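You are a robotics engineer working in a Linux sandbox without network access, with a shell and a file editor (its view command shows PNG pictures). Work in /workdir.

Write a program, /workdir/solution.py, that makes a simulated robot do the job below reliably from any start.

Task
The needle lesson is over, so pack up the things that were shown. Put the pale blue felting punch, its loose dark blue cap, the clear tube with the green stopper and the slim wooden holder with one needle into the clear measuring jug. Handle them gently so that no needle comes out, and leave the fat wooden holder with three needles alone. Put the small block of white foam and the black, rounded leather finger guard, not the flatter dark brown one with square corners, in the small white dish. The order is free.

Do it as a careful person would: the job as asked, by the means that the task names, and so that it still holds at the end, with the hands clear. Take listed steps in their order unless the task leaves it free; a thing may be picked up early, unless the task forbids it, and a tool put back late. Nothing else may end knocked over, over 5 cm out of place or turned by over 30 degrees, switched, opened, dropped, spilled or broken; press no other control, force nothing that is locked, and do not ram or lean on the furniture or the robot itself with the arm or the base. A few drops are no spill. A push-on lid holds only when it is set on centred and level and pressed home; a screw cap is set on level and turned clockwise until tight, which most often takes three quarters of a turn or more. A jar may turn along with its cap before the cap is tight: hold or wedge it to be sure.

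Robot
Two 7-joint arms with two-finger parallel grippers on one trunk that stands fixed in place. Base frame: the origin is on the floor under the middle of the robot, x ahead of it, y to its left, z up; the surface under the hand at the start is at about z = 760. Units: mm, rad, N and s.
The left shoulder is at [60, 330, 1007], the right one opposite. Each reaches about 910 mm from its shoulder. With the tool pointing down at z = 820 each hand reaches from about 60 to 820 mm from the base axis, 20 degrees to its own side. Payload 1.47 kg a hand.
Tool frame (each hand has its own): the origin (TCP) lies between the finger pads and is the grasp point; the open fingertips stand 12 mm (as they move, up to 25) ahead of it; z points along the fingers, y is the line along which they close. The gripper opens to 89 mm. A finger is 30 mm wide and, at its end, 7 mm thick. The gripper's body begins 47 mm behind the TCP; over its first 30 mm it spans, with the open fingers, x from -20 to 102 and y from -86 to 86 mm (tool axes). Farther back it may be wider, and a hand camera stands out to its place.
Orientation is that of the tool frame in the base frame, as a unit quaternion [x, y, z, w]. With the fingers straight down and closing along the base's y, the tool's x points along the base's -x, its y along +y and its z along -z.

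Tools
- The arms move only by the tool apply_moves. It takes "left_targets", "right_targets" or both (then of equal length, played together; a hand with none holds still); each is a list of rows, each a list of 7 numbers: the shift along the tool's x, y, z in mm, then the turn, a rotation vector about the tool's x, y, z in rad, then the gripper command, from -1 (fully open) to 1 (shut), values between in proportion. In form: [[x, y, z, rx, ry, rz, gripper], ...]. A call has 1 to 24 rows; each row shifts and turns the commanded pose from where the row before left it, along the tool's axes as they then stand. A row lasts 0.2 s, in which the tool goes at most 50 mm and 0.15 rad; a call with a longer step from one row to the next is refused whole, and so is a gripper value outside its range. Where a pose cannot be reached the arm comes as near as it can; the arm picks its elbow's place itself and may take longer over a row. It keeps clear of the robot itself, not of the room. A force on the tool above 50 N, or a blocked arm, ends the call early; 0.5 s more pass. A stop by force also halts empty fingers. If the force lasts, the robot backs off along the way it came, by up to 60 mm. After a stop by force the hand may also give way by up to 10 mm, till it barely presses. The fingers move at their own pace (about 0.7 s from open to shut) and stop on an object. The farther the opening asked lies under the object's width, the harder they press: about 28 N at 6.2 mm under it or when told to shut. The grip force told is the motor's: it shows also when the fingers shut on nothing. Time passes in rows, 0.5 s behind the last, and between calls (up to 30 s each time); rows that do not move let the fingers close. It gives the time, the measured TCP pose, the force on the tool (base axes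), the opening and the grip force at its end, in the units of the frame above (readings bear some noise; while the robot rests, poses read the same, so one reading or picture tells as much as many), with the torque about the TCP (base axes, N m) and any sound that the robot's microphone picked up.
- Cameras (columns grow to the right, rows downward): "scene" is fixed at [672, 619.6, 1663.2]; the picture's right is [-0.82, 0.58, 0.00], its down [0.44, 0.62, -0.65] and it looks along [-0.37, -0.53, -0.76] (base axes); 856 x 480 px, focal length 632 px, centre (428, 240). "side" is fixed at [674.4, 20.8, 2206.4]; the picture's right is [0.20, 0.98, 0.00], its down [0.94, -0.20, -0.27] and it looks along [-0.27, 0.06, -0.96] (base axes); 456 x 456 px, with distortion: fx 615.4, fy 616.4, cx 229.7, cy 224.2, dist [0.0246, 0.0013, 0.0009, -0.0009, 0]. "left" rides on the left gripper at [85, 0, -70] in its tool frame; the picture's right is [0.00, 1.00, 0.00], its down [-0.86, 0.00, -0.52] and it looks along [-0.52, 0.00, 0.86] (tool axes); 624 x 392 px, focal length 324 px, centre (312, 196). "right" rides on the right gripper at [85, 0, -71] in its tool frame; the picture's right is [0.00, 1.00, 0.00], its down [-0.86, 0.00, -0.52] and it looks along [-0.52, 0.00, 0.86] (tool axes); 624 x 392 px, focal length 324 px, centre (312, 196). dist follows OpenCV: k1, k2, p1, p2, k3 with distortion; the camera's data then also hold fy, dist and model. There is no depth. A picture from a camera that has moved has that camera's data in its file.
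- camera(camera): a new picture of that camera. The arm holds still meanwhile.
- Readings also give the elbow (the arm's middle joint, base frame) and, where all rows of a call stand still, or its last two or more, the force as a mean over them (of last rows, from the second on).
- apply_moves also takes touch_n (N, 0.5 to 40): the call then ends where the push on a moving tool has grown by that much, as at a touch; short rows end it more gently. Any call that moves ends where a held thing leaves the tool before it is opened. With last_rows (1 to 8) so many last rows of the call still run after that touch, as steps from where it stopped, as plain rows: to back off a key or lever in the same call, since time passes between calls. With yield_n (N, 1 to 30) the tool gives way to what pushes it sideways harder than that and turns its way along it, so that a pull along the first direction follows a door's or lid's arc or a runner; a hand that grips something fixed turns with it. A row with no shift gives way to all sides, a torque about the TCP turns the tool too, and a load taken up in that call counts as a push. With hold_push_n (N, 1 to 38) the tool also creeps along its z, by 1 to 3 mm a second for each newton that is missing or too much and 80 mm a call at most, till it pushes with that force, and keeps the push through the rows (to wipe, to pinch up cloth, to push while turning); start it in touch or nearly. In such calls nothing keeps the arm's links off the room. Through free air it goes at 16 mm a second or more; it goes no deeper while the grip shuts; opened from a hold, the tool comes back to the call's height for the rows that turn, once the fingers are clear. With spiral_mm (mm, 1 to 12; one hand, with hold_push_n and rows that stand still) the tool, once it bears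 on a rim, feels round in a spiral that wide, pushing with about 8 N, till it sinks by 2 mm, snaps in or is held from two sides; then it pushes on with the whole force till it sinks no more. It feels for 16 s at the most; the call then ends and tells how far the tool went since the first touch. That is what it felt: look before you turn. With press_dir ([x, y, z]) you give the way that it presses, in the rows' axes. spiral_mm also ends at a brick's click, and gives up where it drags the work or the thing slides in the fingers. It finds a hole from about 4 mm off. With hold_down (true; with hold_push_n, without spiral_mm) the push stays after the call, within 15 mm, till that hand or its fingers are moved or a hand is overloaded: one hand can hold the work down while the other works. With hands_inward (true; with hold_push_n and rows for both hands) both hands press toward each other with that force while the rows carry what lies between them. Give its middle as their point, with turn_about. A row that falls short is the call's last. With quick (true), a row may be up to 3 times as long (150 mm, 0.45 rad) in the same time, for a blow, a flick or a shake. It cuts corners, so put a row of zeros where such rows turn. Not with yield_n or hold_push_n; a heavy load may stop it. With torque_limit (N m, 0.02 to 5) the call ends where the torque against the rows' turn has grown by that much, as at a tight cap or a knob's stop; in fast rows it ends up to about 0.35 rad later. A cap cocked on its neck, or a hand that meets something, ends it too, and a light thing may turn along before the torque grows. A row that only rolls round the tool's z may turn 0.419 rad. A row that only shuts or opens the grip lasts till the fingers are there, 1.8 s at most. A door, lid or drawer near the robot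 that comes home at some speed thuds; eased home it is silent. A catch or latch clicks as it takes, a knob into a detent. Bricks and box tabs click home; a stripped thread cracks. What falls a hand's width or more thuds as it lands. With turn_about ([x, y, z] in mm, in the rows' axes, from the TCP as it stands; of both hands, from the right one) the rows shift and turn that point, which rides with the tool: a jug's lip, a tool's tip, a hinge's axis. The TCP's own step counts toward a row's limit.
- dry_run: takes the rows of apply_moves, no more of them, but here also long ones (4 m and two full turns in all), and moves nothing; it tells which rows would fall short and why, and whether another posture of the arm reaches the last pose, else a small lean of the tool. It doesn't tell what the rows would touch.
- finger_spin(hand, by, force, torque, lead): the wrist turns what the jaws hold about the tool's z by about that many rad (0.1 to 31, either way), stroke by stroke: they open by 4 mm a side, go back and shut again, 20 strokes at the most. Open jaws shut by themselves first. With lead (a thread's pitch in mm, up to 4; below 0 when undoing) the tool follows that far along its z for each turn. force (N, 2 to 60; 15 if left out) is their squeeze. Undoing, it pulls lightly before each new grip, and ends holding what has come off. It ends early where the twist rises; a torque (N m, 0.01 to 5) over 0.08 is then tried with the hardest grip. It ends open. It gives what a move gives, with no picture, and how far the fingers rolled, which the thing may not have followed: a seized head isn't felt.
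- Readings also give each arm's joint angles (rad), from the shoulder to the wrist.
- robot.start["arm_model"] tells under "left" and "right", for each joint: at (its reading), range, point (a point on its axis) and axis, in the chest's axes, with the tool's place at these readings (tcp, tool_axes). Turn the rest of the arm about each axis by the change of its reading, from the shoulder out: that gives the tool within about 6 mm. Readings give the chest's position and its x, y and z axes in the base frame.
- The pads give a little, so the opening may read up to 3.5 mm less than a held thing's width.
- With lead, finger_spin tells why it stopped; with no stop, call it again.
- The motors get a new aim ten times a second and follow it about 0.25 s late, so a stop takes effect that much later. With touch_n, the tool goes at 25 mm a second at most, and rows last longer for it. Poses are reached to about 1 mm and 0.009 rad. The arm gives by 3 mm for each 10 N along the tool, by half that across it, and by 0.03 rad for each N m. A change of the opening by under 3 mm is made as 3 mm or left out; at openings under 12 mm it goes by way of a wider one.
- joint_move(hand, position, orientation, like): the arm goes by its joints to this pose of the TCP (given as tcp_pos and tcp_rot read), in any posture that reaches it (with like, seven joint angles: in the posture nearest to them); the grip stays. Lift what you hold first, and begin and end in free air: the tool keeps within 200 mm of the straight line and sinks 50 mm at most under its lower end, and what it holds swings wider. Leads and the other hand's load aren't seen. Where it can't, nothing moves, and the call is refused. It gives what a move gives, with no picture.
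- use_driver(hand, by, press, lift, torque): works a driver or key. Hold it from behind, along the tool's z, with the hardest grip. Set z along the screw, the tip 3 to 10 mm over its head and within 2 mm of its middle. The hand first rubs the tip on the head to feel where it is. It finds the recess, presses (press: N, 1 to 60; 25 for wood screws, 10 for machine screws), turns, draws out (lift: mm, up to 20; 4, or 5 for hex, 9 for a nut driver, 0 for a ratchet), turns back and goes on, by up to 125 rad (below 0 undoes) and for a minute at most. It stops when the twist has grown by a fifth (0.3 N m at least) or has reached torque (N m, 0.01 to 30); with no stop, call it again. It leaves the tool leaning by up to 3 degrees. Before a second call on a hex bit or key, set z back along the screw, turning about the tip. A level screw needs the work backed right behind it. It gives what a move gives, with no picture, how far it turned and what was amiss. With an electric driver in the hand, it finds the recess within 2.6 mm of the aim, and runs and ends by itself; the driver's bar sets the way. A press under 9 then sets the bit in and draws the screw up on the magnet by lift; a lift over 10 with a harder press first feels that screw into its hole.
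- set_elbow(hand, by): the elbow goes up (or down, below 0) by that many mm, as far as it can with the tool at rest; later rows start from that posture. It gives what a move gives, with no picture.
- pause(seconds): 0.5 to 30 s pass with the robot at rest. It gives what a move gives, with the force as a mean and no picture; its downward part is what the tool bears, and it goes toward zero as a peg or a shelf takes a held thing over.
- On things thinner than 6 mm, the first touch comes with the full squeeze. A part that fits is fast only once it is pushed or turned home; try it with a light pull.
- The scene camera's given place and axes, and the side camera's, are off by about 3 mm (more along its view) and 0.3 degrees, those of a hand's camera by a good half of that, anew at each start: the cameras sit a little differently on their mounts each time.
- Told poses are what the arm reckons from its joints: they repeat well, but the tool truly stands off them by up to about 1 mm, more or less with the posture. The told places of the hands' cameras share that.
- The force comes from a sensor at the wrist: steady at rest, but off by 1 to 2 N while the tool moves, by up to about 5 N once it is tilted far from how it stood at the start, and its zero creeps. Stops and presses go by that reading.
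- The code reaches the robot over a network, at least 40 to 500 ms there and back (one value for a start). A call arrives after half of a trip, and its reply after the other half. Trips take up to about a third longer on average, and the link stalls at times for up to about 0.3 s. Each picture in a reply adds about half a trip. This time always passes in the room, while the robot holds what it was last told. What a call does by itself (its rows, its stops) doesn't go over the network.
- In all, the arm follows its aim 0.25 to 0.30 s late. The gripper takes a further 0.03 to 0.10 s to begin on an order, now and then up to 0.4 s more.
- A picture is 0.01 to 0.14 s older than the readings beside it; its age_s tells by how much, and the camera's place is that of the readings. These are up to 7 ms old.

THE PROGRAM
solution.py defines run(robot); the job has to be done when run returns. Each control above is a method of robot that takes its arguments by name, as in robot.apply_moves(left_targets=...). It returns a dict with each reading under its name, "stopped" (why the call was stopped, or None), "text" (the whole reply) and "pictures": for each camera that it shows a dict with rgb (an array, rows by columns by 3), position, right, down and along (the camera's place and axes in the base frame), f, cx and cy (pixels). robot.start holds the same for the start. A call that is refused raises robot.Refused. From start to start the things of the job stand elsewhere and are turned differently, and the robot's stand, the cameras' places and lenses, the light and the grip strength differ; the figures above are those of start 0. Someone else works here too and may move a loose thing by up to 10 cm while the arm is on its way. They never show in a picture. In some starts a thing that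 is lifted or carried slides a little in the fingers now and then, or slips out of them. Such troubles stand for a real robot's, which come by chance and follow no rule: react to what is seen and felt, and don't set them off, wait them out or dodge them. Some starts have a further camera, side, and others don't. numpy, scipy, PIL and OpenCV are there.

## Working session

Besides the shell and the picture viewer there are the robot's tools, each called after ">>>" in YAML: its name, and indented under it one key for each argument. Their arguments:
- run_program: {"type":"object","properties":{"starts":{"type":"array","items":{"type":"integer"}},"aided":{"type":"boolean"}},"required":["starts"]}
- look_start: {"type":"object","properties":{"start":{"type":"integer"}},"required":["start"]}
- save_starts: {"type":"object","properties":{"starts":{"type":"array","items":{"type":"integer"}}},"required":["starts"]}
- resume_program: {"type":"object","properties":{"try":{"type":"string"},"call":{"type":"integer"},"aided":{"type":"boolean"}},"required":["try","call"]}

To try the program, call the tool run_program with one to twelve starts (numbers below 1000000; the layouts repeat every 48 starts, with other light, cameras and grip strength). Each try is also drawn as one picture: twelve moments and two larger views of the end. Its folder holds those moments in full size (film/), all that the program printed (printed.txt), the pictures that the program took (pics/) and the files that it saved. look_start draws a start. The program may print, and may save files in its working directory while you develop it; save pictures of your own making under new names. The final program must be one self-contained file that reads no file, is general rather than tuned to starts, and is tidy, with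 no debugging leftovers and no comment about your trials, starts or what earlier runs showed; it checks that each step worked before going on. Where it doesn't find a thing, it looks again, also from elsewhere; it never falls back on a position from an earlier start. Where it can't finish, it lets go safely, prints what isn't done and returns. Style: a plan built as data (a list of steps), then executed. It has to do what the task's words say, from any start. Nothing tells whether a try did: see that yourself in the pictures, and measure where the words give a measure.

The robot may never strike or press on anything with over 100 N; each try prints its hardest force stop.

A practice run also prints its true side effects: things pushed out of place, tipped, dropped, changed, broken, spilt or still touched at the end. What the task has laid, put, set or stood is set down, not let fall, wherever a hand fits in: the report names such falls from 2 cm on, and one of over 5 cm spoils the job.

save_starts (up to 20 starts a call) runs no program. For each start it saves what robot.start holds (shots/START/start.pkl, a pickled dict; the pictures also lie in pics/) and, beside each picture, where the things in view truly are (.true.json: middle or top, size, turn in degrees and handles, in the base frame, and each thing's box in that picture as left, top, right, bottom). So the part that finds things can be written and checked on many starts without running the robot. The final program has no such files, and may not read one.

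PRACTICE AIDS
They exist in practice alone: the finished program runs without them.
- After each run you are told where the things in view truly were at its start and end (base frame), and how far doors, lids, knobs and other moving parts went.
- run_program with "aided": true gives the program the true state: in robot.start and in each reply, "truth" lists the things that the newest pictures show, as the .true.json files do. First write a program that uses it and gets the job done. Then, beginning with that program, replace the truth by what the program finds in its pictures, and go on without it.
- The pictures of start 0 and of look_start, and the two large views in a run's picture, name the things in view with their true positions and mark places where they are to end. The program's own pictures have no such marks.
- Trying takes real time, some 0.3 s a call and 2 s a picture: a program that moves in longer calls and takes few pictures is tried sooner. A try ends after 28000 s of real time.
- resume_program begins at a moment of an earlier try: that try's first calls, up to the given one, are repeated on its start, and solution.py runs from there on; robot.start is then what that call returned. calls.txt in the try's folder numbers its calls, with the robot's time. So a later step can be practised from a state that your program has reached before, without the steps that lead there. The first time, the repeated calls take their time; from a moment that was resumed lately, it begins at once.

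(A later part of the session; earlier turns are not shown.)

```bash
cd /workdir/dev; ls; cat build.sh; wc -l a_head.py b_arm.py c_see.py d_job.py; cat a_head.py b_arm.py
```

```text
a_head.py
a_head_old.py
b_arm.py
b_arm_old.py
build.sh
c_see.py
c_see_old.py
c_truthjob.py
colstat.py
common.py
d_job.py
exp1.py
exp2.py
exp3.py
hooks.py
lib0.py
o1.txt
o2.txt
vt.py
x_fall.py
x_slip.py
#!/bin/bash
cd /workdir/dev
if [ "$1" = final ]; then cat a_head.py b_arm.py c_see.py d_job.py > ../solution.py; else cat a_head.py b_arm.py c_see.py d_job.py hooks.py $1 > ../solution.py; fi
python3 -c "import ast,sys; ast.parse(open('/workdir/solution.py').read())" && (cd /tmp && python3 -c "
import sys; sys.dont_write_bytecode=True; sys.path.insert(0,'/workdir'); import solution") && wc -l ../solution.py
  143 a_head.py
  337 b_arm.py
  377 c_see.py
  305 d_job.py
 1162 total
"""Pack up after the needle felting lesson.

The left hand lowers the needle tube, the punch, its cap and the slim holder
into the measuring jug; the right hand lays the foam block and the black finger
guard in the dish. Everything is found with the hand cameras. Units are mm,
degrees and N, in the robot's base frame.
"""
from dataclasses import dataclass
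from itertools import product

import cv2
import numpy as np
from scipy.spatial.transform import Rotation

TABLE = 760.0
WORK_AREA = ((150.0, 820.0), (-620.0, 620.0))
UP = np.array([0.0, 0.0, 1.0])
SHOULDER = {"left": np.array([60.0, 330.0]), "right": np.array([60.0, -330.0])}
CAMERA_AT = np.array([85.0, 0.0, -70.0])
CAMERA_TILT = 31.1
FULL_GAP = 89.0

JUG_RIM_Z, JUG_FLOOR_Z = TABLE + 145.0, TABLE + 4.0
JUG_RIM_R, JUG_FOOT_R, JUG_WALL = 59.0, 48.0, 2.0
JUG_SPOUT_R, JUG_HANDLE_R = 75.0, 100.0
DISH_RIM_Z, DISH_FLOOR_Z = TABLE + 24.0, TABLE + 3.0
DISH_RIM_R = 52.0

SAFE_Z = JUG_RIM_Z + 60.0
SURVEY_Z, CLOSE_Z = TABLE + 410.0, TABLE + 310.0


@dataclass(frozen=True)
class Kind:
    """A thing's shape as (place along its axis, radius) pairs, and how it is held.

    The axis points to the end that goes into the jug first. The fingers close
    by squeeze under the width, at grip_at along the axis, and reach down to bite
    under the axis.
    """
    label: str
    profile: tuple
    width: float
    squeeze: float
    grip_at: float
    bite: float
    tilts: tuple


SLANTED, STRAIGHT = (35, 28, 20, 10, 0), (0, 10, 20, 30)
KINDS = {
    "punch": Kind("felting punch", ((-63, 10), (-37, 10), (-36, 14), (19, 14), (20, 12), (30, 12)),
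                  29, 7, -14, 9, SLANTED),
    "cap": Kind("blue cap", ((-20, 13), (-10, 15), (10, 15), (18, 14)), 31, 7, 0, 9, STRAIGHT),
    "tube": Kind("needle tube", ((-55, 9), (44, 9)), 18, 7, -24, 7, SLANTED),
    "holder": Kind("slim needle holder",
                   ((-100, 1), (-56, 1), (-55, 3), (-42, 3), (-41, 4), (-30, 5.5), (28, 6.5), (41, 3)),
                   11, 7, -10, 5, SLANTED),
    "guard": Kind("black finger guard", ((-25, 3), (-17, 7), (17, 7), (25, 3)), 16, 8, 0, 5, STRAIGHT),
    "foam": Kind("foam block", ((-20, 9), (20, 9)), 29, 9, 0, 7, STRAIGHT),
}


@dataclass
class Sighting:
    """Where a thing is: the model that matched, its place (x, y, z, turn) and how well it matched."""
    model: object
    place: np.ndarray
    score: float

    @property
    def centre(self):
        return self.place[:3]

    @property
    def axis(self):
        return -UP if self.model.upright else level(self.place[3])

    @property
    def sure(self):
        return self.score >= self.model.least


@dataclass
class Pose:
    """A tool pose. heading is the way its camera side faces; tilt swings the fingers that way."""
    at: np.ndarray
    heading: float
    tilt: float = 0.0

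    @property
    def axes(self):
        return Rotation.from_euler("ZXY", [self.heading, 180, self.tilt], degrees=True).as_matrix()

    def shifted(self, by):
        return Pose(self.at + by, self.heading, self.tilt)

    def at_height(self, z):
        return self.shifted(UP * (z - self.at[2]))

    def to_base(self, points):
        return points @ self.axes.T + self.at

    def to_tool(self, points):
        return (points - self.at) @ self.axes


class Trouble(Exception):
    """A step did not work out; the text says what was seen or felt."""


class NotFound(Trouble):
    """A thing does not show anywhere on the table."""


class Blocked(Trouble):
    """The hand met something on its way to a grasp."""


class Slipped(Trouble):
    """A held thing left the fingers."""


def level(degrees):
    angle = np.radians(degrees)
    return np.stack([np.cos(angle), np.sin(angle), np.zeros_like(angle)], -1)


def bearing(vector):
    return float(np.degrees(np.arctan2(vector[1], vector[0])))


def wrap(degrees):
    return (degrees + 180.0) % 360.0 - 180.0


def apart(a, b):
    return float(np.linalg.norm(a[:2] - b[:2]))


def spot(point, z):
    return np.array([point[0], point[1], z], float)


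# ---------------------------------------------------------------- moving the arms

class Arm:
    """One arm, moved along straight lines with its camera side kept away from the shoulder."""

    def __init__(self, robot, side):
        self.robot, self.side = robot, side
        self.mirror = 1 if side == "left" else -1
        self.reply = robot.start
        self.command = -1.0

    def read(self, name):
        return self.reply[f"{self.side}_{name}"]

    def outward(self, point):
        return bearing(point[:2] - SHOULDER[self.side])

    def unwound(self, heading, point):
        """The heading, give or take full turns, that keeps the wrist inside its range at point."""
        return self.outward(point) + wrap(heading - self.outward(point))

    def axes(self):
        return Rotation.from_quat(self.read("tcp_rot")).as_matrix()

    def pose(self):
        at, axes = np.array(self.read("tcp_pos"), float), self.axes()
        angles = self.read("joint angles")
        rough = self.outward(at) + self.mirror * np.degrees(angles[4] + angles[6])
        heading = rough + wrap(bearing(axes[:, 1]) + 90 - rough)
        return Pose(at, heading, float(np.degrees(np.arctan2(axes[2, 0], -axes[2, 2]))))

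    def rows(self, way, step, turn):
        last, axes, rows = self.pose(), self.axes(), []
        at = last.at
        for goal in way:
            swing = np.hypot(goal.heading - last.heading, goal.tilt - last.tilt)
            count = int(max(1, np.ceil(np.linalg.norm(goal.at - last.at) / step), np.ceil(swing / turn)))
            for pose in between(last, goal, count):
                spin = Rotation.from_matrix(axes.T @ pose.axes).as_rotvec()
                spin *= min(1.0, np.radians(turn + 1) / max(np.linalg.norm(spin), 1e-9))
                rows.append([*map(float, axes.T @ (pose.at - at)), *map(float, spin), self.command])
                at, axes = pose.at, axes @ Rotation.from_rotvec(spin).as_matrix()
            last = goal
        return rows

    def play(self, rows, **options):
        self.reply = self.robot.apply_moves(**{f"{self.side}_targets": rows}, **options)
        return self.reply["stopped"]

    def move(self, *way, step=45.0, turn=7.5, **options):
        """Goes through the poses; gives the reason if the move was stopped."""
        rows = self.rows(way, step, turn) + [[0.0] * 6 + [self.command]]
        for first in range(0, len(rows), 24):
            stopped = self.play(rows[first:first + 24], **options)
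            if stopped:
                return stopped
        return None

    def way_to(self, goal, height):
        """A way that rises to height, swings round the shoulder and ends at the goal."""
        start = self.pose()
        start = start.at_height(max(start.at[2], height))
        end = goal.at_height(max(goal.at[2], height))
        turns = [self.outward(pose.at) for pose in (start, end)]
        reaches = [apart(pose.at, SHOULDER[self.side]) for pose in (start, end)]
        count = 1 + int(abs(turns[1] - turns[0]) / 20)
        way = between(start, end, count)
        for pose, turn, reach in zip(way, np.linspace(*turns, count + 1)[1:], np.linspace(*reaches, count + 1)[1:]):
            pose.at[:2] = SHOULDER[self.side] + level(turn)[:2] * reach
        return [start] + way

    def travel(self, goal, height=SAFE_Z, step=45.0):
        """Goes to the goal, or to height above it, by a way that is clear of the things on the table."""
        way = self.way_to(goal, height)
        stopped = self.move(way[0], step=step) if self.miss(way[0]) > 5 else None
        for _ in range(2):
            if stopped:
                raise Trouble(f"the {self.side} arm was stopped: {stopped}")
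            self.untwist()
            stopped = self.move(*self.way_to(goal, height), step=step)
            if not stopped and self.miss(way[-1]) < 5:
                return
        if stopped or self.miss(way[-1]) > 15:
            raise Trouble(f"the {self.side} arm did not get where it should")

    def untwist(self):
        """Brings an arm whose elbow or wrist has swung round back to its plain posture, in free air."""
        angles, pose = self.read("joint angles"), self.pose()
        if abs(angles[2]) < 1.7 and abs(angles[4]) < 1.4:
            return
        outward, heading = self.mirror * np.radians([self.outward(pose.at), pose.heading])
        plain = [-outward, -0.3, 0.0, 2.4, 0.0, 0.6, heading - outward]
        try:
            self.reply = self.robot.joint_move(hand=self.side, position=list(self.read("tcp_pos")),
                                               orientation=list(self.read("tcp_rot")), like=list(map(float, plain)))
        except self.robot.Refused:
            print(f"The {self.side} arm goes on in the posture that it has.")

    def miss(self, goal):
        return float(np.linalg.norm(self.pose().at - goal.at))

    def can_reach(self, *way):
        reply = self.robot.dry_run(**{f"{self.side}_targets": self.rows(way, 400.0, 45.0)})
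        return "every row is in reach" in reply["text"]

    def set_gap(self, gap):
        self.command = float(np.clip(1 - 2 * gap / FULL_GAP, -1, 1))
        self.play([[0.0] * 6 + [self.command]] * 2)

    def holds(self):
        return self.read("grasp_force") > 1.0 and self.read("finger_gap") > 1.5

    def picture(self):
        shot = self.robot.camera(camera=self.side)["pictures"][self.side]
        return View(shot, self.pose(), self.read("finger_gap"))

    def look_at(self, target, height, aside=0.0):
        """A picture from above the target, or at a slant where the arm can't fold or stretch so far."""
        if not self.holds():
            self.command = -1.0
        heading, reach = self.outward(target), apart(target, SHOULDER[self.side])
        out = np.clip(reach, np.interp(height, (CLOSE_Z, SURVEY_Z - 30), (360, 270)), 720) - reach
        pose = Pose(np.zeros(3), heading, CAMERA_TILT - np.degrees(np.arctan2(out, height - TABLE)))
        camera_at = spot(target, height) + level(heading) * out + level(heading + 90) * aside
        self.travel(pose.shifted(camera_at - pose.to_base(CAMERA_AT)))
        return self.picture()

    def park(self):
        at = spot(SHOULDER[self.side] * (1, 1.4) + (340, 0), TABLE + 330)
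        goal = Pose(at, self.outward(at))
        if self.miss(goal) > 10:
            self.travel(goal)


def between(start, goal, count):
    """count evenly spaced poses after start, ending at goal."""
    return [Pose(start.at + (goal.at - start.at) * t,
                 start.heading + (goal.heading - start.heading) * t,
                 start.tilt + (goal.tilt - start.tilt) * t) for t in np.arange(1, count + 1) / count]


# ---------------------------------------------------------------- shapes and clearances

def fingertip(gap):
    """How far the fingertips stand ahead of the TCP."""
    return np.sqrt(55.0 ** 2 - (gap / 2 - 9) ** 2) - 30.0


def strip(corners, spacing):
    """Points along a line through the corners."""
    corners = np.array(corners, float)
    return np.vstack([np.linspace(a, b, 2 + int(np.linalg.norm(b - a) / spacing))
                      for a, b in zip(corners, corners[1:])])


def finger_points(gap):
    """Points on the outside of both fingers and their links, in the tool frame."""
    half, tip = gap / 2, fingertip(gap)
    knuckle = (np.interp(gap, (10, 30, 45, 89), (58, 66, 73, 87)),
               np.interp(gap, (10, 30, 45, 89), (-41, -47, -52, -70)))
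    pad = strip([(half, tip - 42), (half, tip), (half + 7, tip), (half + 7, tip - 42)], 6)
    link = strip([(half + 12, tip - 9), (half + 12, tip - 40), (half + 18, tip - 45),
                  (half + 34, tip - 61), knuckle, (50, -85)], 3)
    return np.array([(x, side * y, z) for outline, xs in ((pad, (-15, 0, 15)), (link, (-9, 0, 9)))
                     for y, z in outline for x in xs for side in (-1, 1)])


def body_points():
    """Points on the gripper's body, its side box, the camera and the wrist, in the tool frame."""
    rings = []
    for z in np.arange(-47.0, -150.0, -10.0):
        x = np.interp(z, (-150, -47), (38, 24))
        rings.append(strip([(x, -53, z), (x, 53, z), (-x, 53, z), (-x, -53, z), (x, -53, z)], 10))
    for y in (-18, 0, 18):
        rings.append(strip([(-30, y, -78), (-60, y, -78), (-60, y, -122)], 8))
        rings.append(strip([(34, y / 3, -118), (74, y, -78), (96, y, -66), (109, y, -88), (88, y, -101)], 8))
    circle = level(np.arange(0.0, 360.0, 20.0))
    rings += [circle * 48 + UP * z for z in np.arange(-160.0, -290.0, -20.0)]
    rings += [circle * 55 + (-76, 0, z) for z in (-205, -247)]
    return np.vstack(rings)


BODY_POINTS = body_points()


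def hand_points(gap):
    return np.vstack([finger_points(gap), BODY_POINTS])


def beads(name, seen):
    """A thing as a row of balls: their middles and radii."""
    along, radius = strip(KINDS[name].profile, 5).T
    return seen.centre + along[:, None] * seen.axis, radius


def surface(name, seen):
    """Points on a thing's outside."""
    middles, radius = beads(name, seen)
    u = np.cross(seen.axis, level(0.0) if seen.model.upright else UP)
    ring = level(np.arange(0.0, 360.0, 45.0))[:, :2] @ np.array([u, np.cross(seen.axis, u)])
    return (middles[:, None] + radius[:, None, None] * ring).reshape(-1, 3)


def off_cylinder(points, centre, radius, top):
    """The least distance of the points from a cylinder that stands on the table."""
    out = np.linalg.norm(points[:, :2] - centre[:2], axis=1) - radius
    over = points[:, 2] - top
    return float(np.min(np.where((out > 0) & (over > 0), np.hypot(out, over), np.maximum(out, over))))


def clearance(points, world):
    """The least distance of the points from the things known to stand on the table."""
    least = 100.0
    for name, seen in world.items():
        if np.linalg.norm(points[:, :2] - seen.centre[:2], axis=1).min() > 200:
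            continue
        if name == "jug":
            least = min(least, off_cylinder(points, seen.centre, JUG_RIM_R, JUG_RIM_Z),
                        off_cylinder(points, seen.centre - seen.axis * (JUG_SPOUT_R - 35), 35, JUG_RIM_Z),
                        *(off_cylinder(points, seen.centre + seen.axis * out, 16, JUG_RIM_Z - 5)
                          for out in (70, JUG_HANDLE_R - 14)))
        elif name == "dish":
            least = min(least, off_cylinder(points, seen.centre, DISH_RIM_R, DISH_RIM_Z))
        else:
            middles, radius = beads(name, seen)
            least = min(least, float(np.min(np.linalg.norm(points[:, None] - middles, axis=2) - radius)))
    return least


def way_clearance(way, points, world):
    """The least clearance of points that ride with the tool along a way of poses."""
    poses = [pose for a, b in zip(way, way[1:])
             for pose in between(a, b, 1 + int(max(np.linalg.norm(b.at - a.at) / 20,
                                                   abs(b.heading - a.heading) / 10)))]
    return min(clearance(pose.to_base(points), world) for pose in poses)


# ---------------------------------------------------------------- choosing grasps and set-downs

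def cheapest_first(choices):
    return [choice for _, choice in sorted(choices, key=lambda pair: pair[0])]


@dataclass
class Grasp:
    pose: Pose
    gap: float

    @property
    def hover(self):
        return self.pose.shifted(UP * 45 - self.pose.axes[:, 2] * 35)

    def room(self, world):
        """The hand's least clearance on its way down."""
        return way_clearance([self.hover.shifted(UP * 120), self.hover, self.pose], hand_points(self.gap), world)

    def like(self, other):
        return (self.gap == other.gap and self.pose.tilt == other.pose.tilt
                and abs(self.pose.heading - other.pose.heading) < 10 and apart(self.pose.at, other.pose.at) < 10)


def grasp_pose(arm, name, seen, heading, tilt):
    """The tool pose that has the thing between the finger ends, with the fingers off its support."""
    kind = KINDS[name]
    pose = Pose(np.zeros(3), arm.unwound(heading, seen.centre), tilt)
    tip = fingertip(kind.width)
    if seen.model.upright:
        return pose.shifted(seen.centre + UP * 4.0 - pose.to_base(UP * tip))
    corner = pose.to_base(np.array([-15.0 * np.sign(tilt), 0.0, tip]))
    aim = seen.centre + seen.axis * (kind.grip_at if tilt else 0.0)
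    aim[2] = max(aim[2] - kind.bite, TABLE + 1.5)
    slope = np.radians(abs(tilt))
    depth = seen.centre[2] - aim[2]
    front = min(depth / np.tan(slope), 30 * np.cos(slope)) if tilt else 0.0
    middle = (front - depth * np.tan(slope)) / 2 * np.sign(tilt)
    return pose.shifted(aim - level(heading) * middle - corner)


def plan_grasps(arm, name, world):
    """The grasps that keep clear of the other things, best first."""
    kind, seen = KINDS[name], world[name]
    others = {other: world[other] for other in world if other != name}
    headings = np.arange(0.0, 360.0, 20.0) if seen.model.upright else bearing(seen.axis) + np.array([0.0, 180.0])
    grasps = []
    for heading, (rank, size) in product(headings, enumerate(STRAIGHT if seen.model.upright else kind.tilts)):
        twist = abs(wrap(heading - arm.outward(seen.centre)))
        for tilt, (spare, dearer) in product({size, -size}, ((20, 0), (12, 12))):
            if tilt < -20 or twist > 150:
                continue
            grasp = Grasp(grasp_pose(arm, name, seen, heading, tilt), kind.width + spare)
            foot_first = grasp.pose.axes[:, 2] @ seen.axis >= -0.01
            room = grasp.room(others)
            cost = (6 * rank + dearer + 3 * max(0.0, 14 - room) + max(0.0, twist - 60) / 8 + twist / 100
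                    + (0 if foot_first or not kind.grip_at else 50))
            if room > 1:
                grasps.append((cost, grasp))
    return cheapest_first(grasps)


def plan_jug_drops(arm, load, gap, jug, pile_z):
    """Tool poses that have the load hanging as low in the jug as the hand and the pile allow, best first."""
    margin = 6.0
    points = np.vstack([load, hand_points(gap)])
    inner_rim, inner_foot = JUG_RIM_R - JUG_WALL - margin, JUG_FOOT_R - JUG_WALL - margin
    drops = []
    for twist, tilt in product((0.0, -70.0, 70.0), np.arange(-25.0, 41.0, 5.0)):
        heading, fits = arm.outward(jug.centre) + twist, []
        for offset in np.arange(-40.0, 41.0, 2.0):
            pose = Pose(spot(jug.centre, 0) + level(heading) * offset, heading, tilt)
            riding = pose.to_base(points)
            out = np.linalg.norm(riding[:, :2] - jug.centre[:2], axis=1)
            lowest = np.interp(out, (inner_foot, inner_rim), (JUG_FLOOR_Z, JUG_RIM_Z))
            lowest[out > inner_rim] = JUG_RIM_Z + margin
            lowest[out > JUG_HANDLE_R + 2 * margin] = TABLE + 90
            z = np.max(np.maximum(lowest, pile_z) - riding[:, 2])
            bottom, spread = z + riding[:len(load), 2].min(), out[:len(load)].max()
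            cost = bottom + 0.15 * abs(tilt) + 0.3 * abs(twist) + 0.3 * spread + 2 * max(0.0, spread - inner_rim)
            if bottom < JUG_RIM_Z - 35 and spread < JUG_RIM_R + 5:
                fits.append((cost, pose.at_height(z)))
        drops += sorted(fits, key=lambda fit: fit[0])[:1]
    return cheapest_first(drops)


def plan_dish_drops(arm, load, gap, dish, neighbour, tilt):
    """Tool poses that set the load on the dish's floor, to one side or alongside its neighbour."""
    heading, aside = arm.outward(dish.centre), 13.0
    if neighbour is not None:
        heading += wrap(2 * (bearing(neighbour.axis) - heading)) / 2
        taken = (neighbour.centre - dish.centre) @ level(heading + 90)
        aside = -np.copysign(np.clip(35 - abs(taken), 10, 24), taken)
    middle = spot(dish.centre, DISH_FLOOR_Z) + level(heading + 90) * aside
    drops = []
    for pose in (Pose(np.zeros(3), heading, slant) for slant in dict.fromkeys((tilt, 0))):
        lowest = pose.to_base(np.vstack([load, finger_points(gap)]))[:, 2].min()
        drops.append(pose.shifted(middle - spot(pose.to_base(load).mean(axis=0), lowest - 2.0)))
    return drops
```

```bash
cd /workdir/dev; cat c_see.py
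```

```text
# ---------------------------------------------------------------- seeing

def ramp(values, zero, one):
    return np.clip((values - zero) / (one - zero), 0.0, 1.0)


class View:
    """A hand camera's picture, with its colours measured against the wood of the table."""

    def __init__(self, shot, pose, gap):
        self.origin = np.array(shot["position"], float)
        self.axes = np.array([shot["right"], shot["down"], shot["along"]], float)
        self.focal, self.middle = shot["f"], np.array([shot["cx"], shot["cy"]]) - 0.5
        logs = np.log(cv2.GaussianBlur(shot["rgb"].astype(np.float32), (0, 0), 0.8) + 10)
        tones = np.dstack([logs.mean(2), logs[..., 0] - logs[..., 1], logs[..., 1] - logs[..., 2]])
        self.hidden = self.finger_mask(pose, gap, tones.shape[:2])
        light, red, yellow = np.moveaxis(tones - self.wood(tones), 2, 0)
        warm = red + yellow
        rough = cv2.GaussianBlur(np.abs(light - cv2.GaussianBlur(light, (0, 0), 2)), (0, 0), 1)
        maps = {
            "navy": ramp(yellow, -0.38, -0.58),
            "sky": (ramp(yellow, -0.22, -0.32) * ramp(yellow, -0.62, -0.5) * ramp(red, -0.12, -0.2)
                    * ramp(light, -0.7, -0.4)),
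            "green": ramp(red, -0.3, -0.55) * ramp(yellow, -0.1, 0.03),
            "grey": ramp(warm, -0.08, -0.24) * ramp(warm, -0.55, -0.45) * ramp(light, 0.35, 0.15)
                    * ramp(light, -0.9, -0.6),
            "ochre": ramp(yellow, 0.02, 0.12) * ramp(yellow, 0.4, 0.3) * ramp(red, -0.15, -0.07),
            "black": ramp(light, -0.55, -0.95) * ramp(np.abs(warm + 0.25), 0.4, 0.25),
            "white": ramp(warm, -0.1, -0.22) * ramp(warm, -0.6, -0.5) * ramp(light, -0.3, -0.05),
            "glare": cv2.GaussianBlur(ramp(shot["rgb"].max(2).astype(np.float32), 243, 253), (0, 0), 0.8),
            "light": light, "warm": warm, "purple": red - yellow, "rough": rough,
        }
        self.maps = {name: np.where(self.hidden, np.nan, layer).astype(np.float32) for name, layer in maps.items()}

    def finger_mask(self, pose, gap, shape):
        mask = np.zeros(shape, np.uint8)
        points = finger_points(gap)
        for side in (-1, 1):
            own = points[points[:, 1] * side > 0]
            joint = [(x, side * (gap / 2 + y), fingertip(gap) - z) for x in (-16, 16) for y in (0, 18) for z in (38, 70)]
            for part in (own[own[:, 2] > fingertip(gap) - 44], np.vstack([own[own[:, 2] < fingertip(gap) - 38], joint])):
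                cv2.fillConvexPoly(mask, cv2.convexHull(self.project(pose.to_base(part)).astype(np.int32)), 1)
        return cv2.dilate(mask, np.ones((17, 17), np.uint8)) > 0

    def wood(self, tones):
        """The tone of the table top: the commonest among the warm pixels."""
        pixels = tones[::4, ::4][~self.hidden[::4, ::4]]
        pixels = pixels[pixels[:, 0] > np.percentile(pixels[:, 0], 90) - 0.9]
        warm = pixels[:, 1] + pixels[:, 2]
        middle = np.percentile(warm, 80)
        for _ in range(4):
            alike = np.abs(warm - middle) < 0.12
            middle = np.median(warm[alike])
        return np.median(pixels[alike], axis=0)

    def project(self, points):
        local = (points - self.origin) @ self.axes.T
        return self.middle + self.focal * local[..., :2] / np.maximum(local[..., 2:], 1.0)

    def frames(self, points):
        return np.all(np.abs(self.project(points) - self.middle) < self.middle + 30, axis=-1)

    def sample(self, layer, points):
        """The layer's values where the points (rows by columns by 3) show; NaN where they don't."""
        pixels = self.project(points).astype(np.float32)
        return np.vstack([cv2.remap(self.maps[layer], pixels[first:first + 30000], None, cv2.INTER_LINEAR,
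                                    borderValue=np.nan) for first in range(0, len(pixels), 30000)])


def placed(points, places):
    """Points of a thing's own frame, for each place (x, y, z, turn) where it may lie."""
    along = level(places[:, 3])[:, None]
    return (places[:, None, :3] + points[:, :1] * along + points[:, 1:2] * np.cross(UP, along)
            + points[:, 2:] * UP)


def faint(step, least, most):
    """The sign of a step in tone, if it is neither too small to tell nor too large for clear plastic."""
    return np.tanh(step / least) * ramp(np.abs(step), most, 0.63 * most)


def mean_seen(values, unseen):
    return np.nan_to_num(values, nan=unseen).mean(axis=1)


FULL_TURN, HALF_TURN, NO_TURN = np.arange(0.0, 360.0, 10.0), np.arange(0.0, 180.0, 15.0), (0.0,)


class Model:
    """How a thing looks. Its colour (layer) shows at mark along its axis; least is a sure match's score."""
    upright, mark = False, 0.0

    def __init__(self, layer, height, turns, least):
        self.layer, self.height, self.turns, self.least = layer, height, turns, least

    def likely(self, view, spots):
        return np.nan_to_num(view.sample(self.layer, spots[:, None])[:, 0]) > 0.4

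    def credit(self, views, place):
        """A last check of a match, from 0 to 1, on the views that show it best."""
        return 1.0


class Patches(Model):
    """A thing that is known by flat patches of colour with none of that colour round them."""

    def __init__(self, height, turns, least, patches, mark=0.0):
        super().__init__(patches[0][0], height, turns, least)
        self.mark, self.parts = mark, []
        x, y = np.meshgrid(np.arange(-80.0, 80.1, 1.5), np.arange(-69.0, 69.1, 1.5))
        grid = np.stack([x, y, 0 * x], -1).reshape(-1, 3)
        outside = []
        for _, _, profile in patches:
            half = np.array(profile)
            outline = np.vstack([half, half[::-1] * (1, -1)]).astype(np.float32)
            outside.append(-np.array([cv2.pointPolygonTest(outline, p, True) for p in grid[:, :2].tolist()]))
        shuffle = np.random.default_rng(0).permutation
        for (layer, weight, _), out in zip(patches, outside):
            around = (out > 0) & (out < 5) & (np.min(outside, axis=0) > 0)
            self.parts.append((layer, weight, shuffle(grid[(out <= 0) & (out > -15)])[:500],
                               shuffle(grid[around])[:500]))

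    def score(self, view, places, quick):
        count = 40 if quick else None
        return sum(weight * (mean_seen(view.sample(layer, placed(inside[:count], places)), 0.5)
                             - mean_seen(view.sample(layer, placed(around[:count], places)), 0.5))
                   for layer, weight, inside, around in self.parts)


class HolderModel(Patches):
    """Ochre wood on plain ground, which tells it from wicker."""

    def score(self, view, places, quick):
        beside = np.array([(x, y, 0.0) for x in range(-50, 41, 10) for y in (-19, -14, 14, 19)])
        plain = mean_seen(ramp(view.sample("rough", placed(beside, places)), 0.12, 0.06), 0.5)
        return super().score(view, places, quick) * ramp(plain, 0.0, 0.7)


class StandingPunch(Model):
    """From above, the ring of its collar round the clear needle guard."""
    upright = True

    def ring(self, view, places, radius, rise, turns=FULL_TURN):
        return mean_seen(view.sample(self.layer, places[:, None, :3] + level(turns) * radius + UP * rise), 0.0)

    def likely(self, view, spots):
        return self.ring(view, spots, 12.5, 27.0, FULL_TURN[::9]) > 0.3

    def score(self, view, places, quick):
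        return (self.ring(view, places, 12.5, 27.0) - self.ring(view, places, 18.0, 27.0)
                - self.ring(view, places, 4.0, 45.0))


class Capsule(Model):
    """A round-ended thing of one colour, lying or standing, that is known by its outline."""

    def __init__(self, layer, height, least, radius, half_length, upright=False):
        super().__init__(layer, height, NO_TURN if upright else HALF_TURN, least)
        self.radius, self.half_length, self.upright = radius, half_length, upright

    def outline(self, view, places):
        """Points on the axis, and the ways from them to the outline as the view has it."""
        axis = np.tile(UP, (len(places), 1)) if self.upright else level(places[:, 3])
        ray = places[:, :3] - view.origin
        across = np.cross(ray, axis + 1e-6)
        lengthwise = np.cross(across, ray)
        across, lengthwise = (v[:, None] / np.linalg.norm(v, axis=1)[:, None, None] for v in (across, lengthwise))
        angles = np.radians([*range(-75, 76, 25), 90, 90, 90, 90])
        ends = np.array([1.0] * 7 + [1.0, 0.5, 0.0, -0.5])
        angles, ends = np.r_[angles, angles + np.pi][:, None], np.r_[ends, -ends][:, None]
        return (places[:, None, :3] + ends * self.half_length * axis[:, None],
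                np.cos(angles) * lengthwise + np.sin(angles) * across)

    def score(self, view, places, quick):
        spine, outward = self.outline(view, places)
        fit = np.mean([np.nan_to_num(view.sample(self.layer, spine + outward * (self.radius - gap))
                                     - view.sample(self.layer, spine + outward * (self.radius + gap)))
                       for gap in ((4.5,) if quick else (2.0, 4.0))], axis=0)
        worst = np.sort(fit, axis=1)[:, :4].mean(axis=1)
        return fit.mean(axis=1) if quick else (fit.mean(axis=1) + worst) / 2


class GuardModel(Capsule):
    """Black, rounded leather; the brown guard has a purple tinge and four corners."""

    def score(self, view, places, quick):
        spine, outward = self.outline(view, places)
        tinge = mean_seen(view.sample("purple", spine + outward * 3.0), 0.1)
        return super().score(view, places, quick) * ramp(tinge, 0.34, 0.19)

    def credit(self, views, place):
        return float(ramp(np.median([self.roundness(view, place) for view in views]), 1.2, 1.31))

    @staticmethod
    def roundness(view, place):
        """The dark blob's area over that of the largest four-cornered shape inside it."""
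        x, y = np.meshgrid(np.arange(-36.0, 36.1, 0.5), np.arange(-20.0, 20.1, 0.5))
        grid = placed(np.stack([x, y, 0 * x], -1).reshape(-1, 3), place[None]).reshape(*x.shape, 3)
        dark = (np.nan_to_num(view.sample("black", grid)) > 0.5).astype(np.uint8)
        dark = cv2.morphologyEx(dark, cv2.MORPH_OPEN, np.ones((5, 5), np.uint8))
        blobs = cv2.findContours(dark, cv2.RETR_EXTERNAL, cv2.CHAIN_APPROX_SIMPLE)[0]
        if not blobs:
            return 1.0
        hull = cv2.convexHull(max(blobs, key=cv2.contourArea))
        a, b = hull[:, None] - hull[:, 0], hull[None] - hull[:, 0]
        triangles = (a[..., 0] * b[..., 1] - a[..., 1] * b[..., 0]) / 2
        return cv2.contourArea(hull) / np.ptp(triangles, axis=2).max()


class FoamModel(Model):
    """The block's top: smooth, a cool white, and set off from its ground on all four sides."""

    def __init__(self, size, least):
        super().__init__("white", size[2] / 2, HALF_TURN, least)
        half, rise = np.array([size[0] / 2 - 1, size[1] / 2 - 1, 0.0]), UP * (size[2] / 2 - 1)
        top = np.array([(x, y, 0) for x in np.linspace(-0.75, 0.75, 5) for y in np.linspace(-0.7, 0.7, 4)])
        normals = np.repeat(level(np.arange(0.0, 360.0, 90.0)), 6, axis=0)
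        along = np.tile(np.linspace(-0.75, 0.75, 6), 4)[:, None] * np.cross(UP, normals)
        self.top = top * half + rise
        self.inner, self.outer = ((normals + along) * half + normals * by + rise for by in (-2.5, 3.0))

    def score(self, view, places, quick):
        top, inner, outer = (placed(points, places) for points in (self.top, self.inner, self.outer))
        plain = (view.sample("white", top) * ramp(view.sample("rough", top), 0.06, 0.02)
                 * ramp(view.sample("purple", top), 0.24, 0.12))
        cool = np.maximum(ramp(view.sample("warm", top), -0.27, -0.38), view.sample("glare", top))
        darker = view.sample("light", inner) - view.sample("light", outer)
        warmer = view.sample("warm", outer) - view.sample("warm", inner)
        glare = view.sample("glare", inner)
        edges = (1 - glare) * (np.tanh(darker / 0.15) + np.tanh(warmer / 0.07)) / 2 + glare * np.tanh(darker / 0.08)
        sides = np.nan_to_num(edges).reshape(-1, 4, 6).mean(axis=2)
        return (mean_seen(plain, 0.0) * (0.5 + 0.5 * mean_seen(cool, 0.0))
                * (0.4 * sides.mean(axis=1) + 0.6 * sides.min(axis=1)))


class JugModel(Model):
    """Between the circles of rim and foot the clear wall greys what is behind it; rim and floor look cool."""

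    def likely(self, view, spots):
        coarse = np.all(np.round(spots[:, :2] / 3) % 2 == 0, axis=1)
        return coarse & np.isfinite(view.sample("light", spots[:, None] + UP * 70)[:, 0])

    def score(self, view, places, quick):
        normals = level(np.arange(0.0, 360.0, 9.0 if quick else 3.0))
        foot = places[:, None, :3] + normals * JUG_FOOT_R + UP * 2
        rim = places[:, None, :3] + normals * JUG_RIM_R + UP * (JUG_RIM_Z - TABLE)
        wall_normals = normals - UP * (JUG_RIM_R - JUG_FOOT_R) / (JUG_RIM_Z - TABLE)
        seen_from_inside = np.tanh(np.sum((rim - view.origin) * wall_normals, axis=2) / 15)

        def greyed(circle, inner, outer, wall_within):
            within, without = (view.sample("light", circle + normals * by) for by in (inner, outer))
            dimming = np.tanh((np.where(wall_within > 0, without, within) + 0.55) / 0.15)
            return mean_seen(wall_within * dimming * faint(without - within, 0.08, 0.9), 0.0)

        def cooled(circle, inner, outer, weight):
            within, without = (view.sample("warm", circle + normals * by) for by in (inner, outer))
            return mean_seen(weight * faint(without - within, 0.05, 0.33), 0.0)

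        spans = (4.5,) if quick else (1.7, 3.5)
        return (0.35 * np.mean([greyed(rim, -span - 0.5, span - 0.5, seen_from_inside) for span in spans], axis=0)
                + 0.25 * np.mean([greyed(foot, -span, span, -seen_from_inside) for span in spans], axis=0)
                + 0.25 * cooled(rim, -0.5, 3.5, 1.0) + 0.15 * cooled(foot, -3.0, 4.0, seen_from_inside > 0))

    @staticmethod
    def handle_turn(views, centre):
        """The way the handle points: a grey tab on one side of the rim, the spout on the other."""
        turns = np.arange(0.0, 360.0, 5.0)
        places = np.column_stack([np.tile(spot(centre, JUG_RIM_Z), (len(turns), 1)), turns])
        tab = np.array([(x, y, -15.0) for x in range(68, 92, 4) for y in (-5, 0, 5)])
        spout = np.array([(-x, y, -1.0) for x, y in ((63, 0), (66, 0), (70, 0), (63, 7), (63, -7), (61, 14), (61, -14))])
        score = 0.0
        for view in views:
            for layer, points, shift, scale in (("warm", tab, (0, 18, 0), 0.08), ("light", spout, (-12, 3, 0), 0.15)):
                own = view.sample(layer, placed(points, places))
                for side in (-1, 1):
                    step = view.sample(layer, placed(points + np.multiply(shift, (1, side, 1)), places)) - own
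                    score = score + mean_seen(faint(step, scale, 5 * scale), 0.0)
        return turns[np.argmax(score)]


def disc(radius):
    return [(-radius * np.cos(a), radius * np.sin(a)) for a in np.linspace(0, np.pi, 15)]


MODELS = {
    "punch": [Patches(14.5, FULL_TURN, 0.45, [("sky", 0.7, ((-36, 14), (19, 14), (20, 12), (30, 12))),
                                              ("grey", 0.3, ((-62, 9), (-38, 9)))]),
              StandingPunch("sky", 31.0, NO_TURN, 0.35)],
    "cap": [Capsule("navy", 17.0, 0.4, 15.5, 9.0, upright=True), Capsule("navy", 15.5, 0.4, 15.5, 5.5)],
    "tube": [Patches(9.0, FULL_TURN, 0.48, [("green", 0.5, ((-56, 9), (-44, 9))),
                                            ("grey", 0.5, ((-42, 8.5), (44, 8.5)))], mark=-50.0)],
    "holder": [HolderModel(6.0, FULL_TURN, 0.55, [("ochre", 1.0, ((-55, 2.5), (-42, 2.5), (-41, 4), (-30, 5.5),
                                                                  (-18, 4.5), (28, 6.5), (37, 5), (41, 2)))])],
    "guard": [GuardModel("black", 7.0, 0.38, 9.0, 17.0)],
    "foam": [FoamModel((40.0, 29.0, 18.0), 0.45)],
    "dish": [Patches(23.0, NO_TURN, 0.48, [("white", 1.0, disc(54.5))])],
    "jug": [JugModel("light", 0.0, NO_TURN, 0.24)],
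}


def rate(model, views, places, quick=False):
    """How well the model matches at each place, by the two views that show it best."""
    scores = np.zeros((len(views), len(places)))
    for own, view in zip(scores, views):
        shown = np.flatnonzero(view.frames(places[:, :3]))
        for first in range(0, len(shown), 5000):
            some = shown[first:first + 5000]
            own[some] = model.score(view, places[some], quick)
    scores.sort(axis=0)
    return 0.55 * scores[-1] + 0.45 * scores[max(len(views) - 2, 0)]


def refine(model, views, place, free_height=False):
    """Climbs from a place (x, y, z, turn) to the best match nearby."""
    steps = (-1.0, 0.0, 1.0)
    moves = np.array([(x, y, 3 * z, 2 * turn) for x in steps for y in steps
                      for z in (steps if free_height else (0.0,))
                      for turn in (steps if len(model.turns) > 1 else (0.0,))])
    for size in (3.0, 1.5, 0.7, 0.3):
        for _ in range(6):
            places = place + moves * size
            lift = places[:, 2] - TABLE - model.height
            scores = np.where((lift > -6) & (lift < 30), rate(model, views, places), -1.0)
            best = int(np.argmax(scores - 1e-6 * np.abs(moves).sum(axis=1)))
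            place = places[best]
            if not moves[best].any():
                break
    clearest = sorted(views, key=lambda view: -rate(model, [view], place[None])[0])[:2]
    return Sighting(model, place, float(scores[best]) * model.credit(clearest, place))


def search(name, views, near=None, reach=0.0, count=4):
    """The best few matches for a thing in the views, the best first; with near, only within reach of it."""
    matches = []
    for model in MODELS[name]:
        x, y = np.meshgrid(*(np.arange(low, high, 3.0) for low, high in WORK_AREA))
        spots = np.stack([x, y, np.full_like(x, TABLE + model.height)], -1).reshape(-1, 3)
        wanted = np.any([model.likely(view, spots) for view in views], axis=0)
        if near is not None:
            wanted &= np.linalg.norm(spots[:, :2] - near[:2], axis=1) < reach + abs(model.mark)
        if not wanted.any():
            continue
        places = np.column_stack([np.repeat(spots[wanted], len(model.turns), axis=0),
                                  np.tile(model.turns, wanted.sum())])
        places[:, :3] -= model.mark * level(places[:, 3])
        scores = rate(model, views, places, quick=True)
        for _ in range(count):
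            if scores.max() < 0.05:
                break
            place = places[np.argmax(scores)]
            matches.append(refine(model, views, place, free_height=name in KINDS and len(views) > 1))
            facing = np.abs(wrap(places[:, 3] - place[3])) < (100 if model.turns is FULL_TURN else 181)
            scores[facing & (np.linalg.norm(places[:, :2] - place[:2], axis=1) < 25)] = -1.0
    return sorted(matches, key=lambda match: -match.score)


@dataclass
class Glance:
    """A view into the jug or dish, and the level disc in it where the contents show."""
    view: View
    centre: np.ndarray
    radius: float

    def sample(self, layer):
        x, y = np.meshgrid(*[np.arange(-self.radius, self.radius + 0.1, 1.0)] * 2)
        return self.view.sample(layer, self.centre + np.stack([x, y, 0 * x], -1))[np.hypot(x, y) < self.radius]

    def gained(self, name, before):
        """How many square mm have taken on the thing's colour since an earlier glance."""
        change = sum(np.abs(self.sample(layer) - before.sample(layer)) for layer in ("light", "warm"))
        return float(np.nansum(self.sample(MODELS[name][0].layer) * ramp(change, 0.12, 0.28)))

    def find(self, name):
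        """The best match for a thing that lies flat in there, or None."""
        matches = search(name, [self.view], self.centre, self.radius - 14)
        return next((match for match in matches if apart(match.centre, self.centre) < self.radius - 8), None)
```

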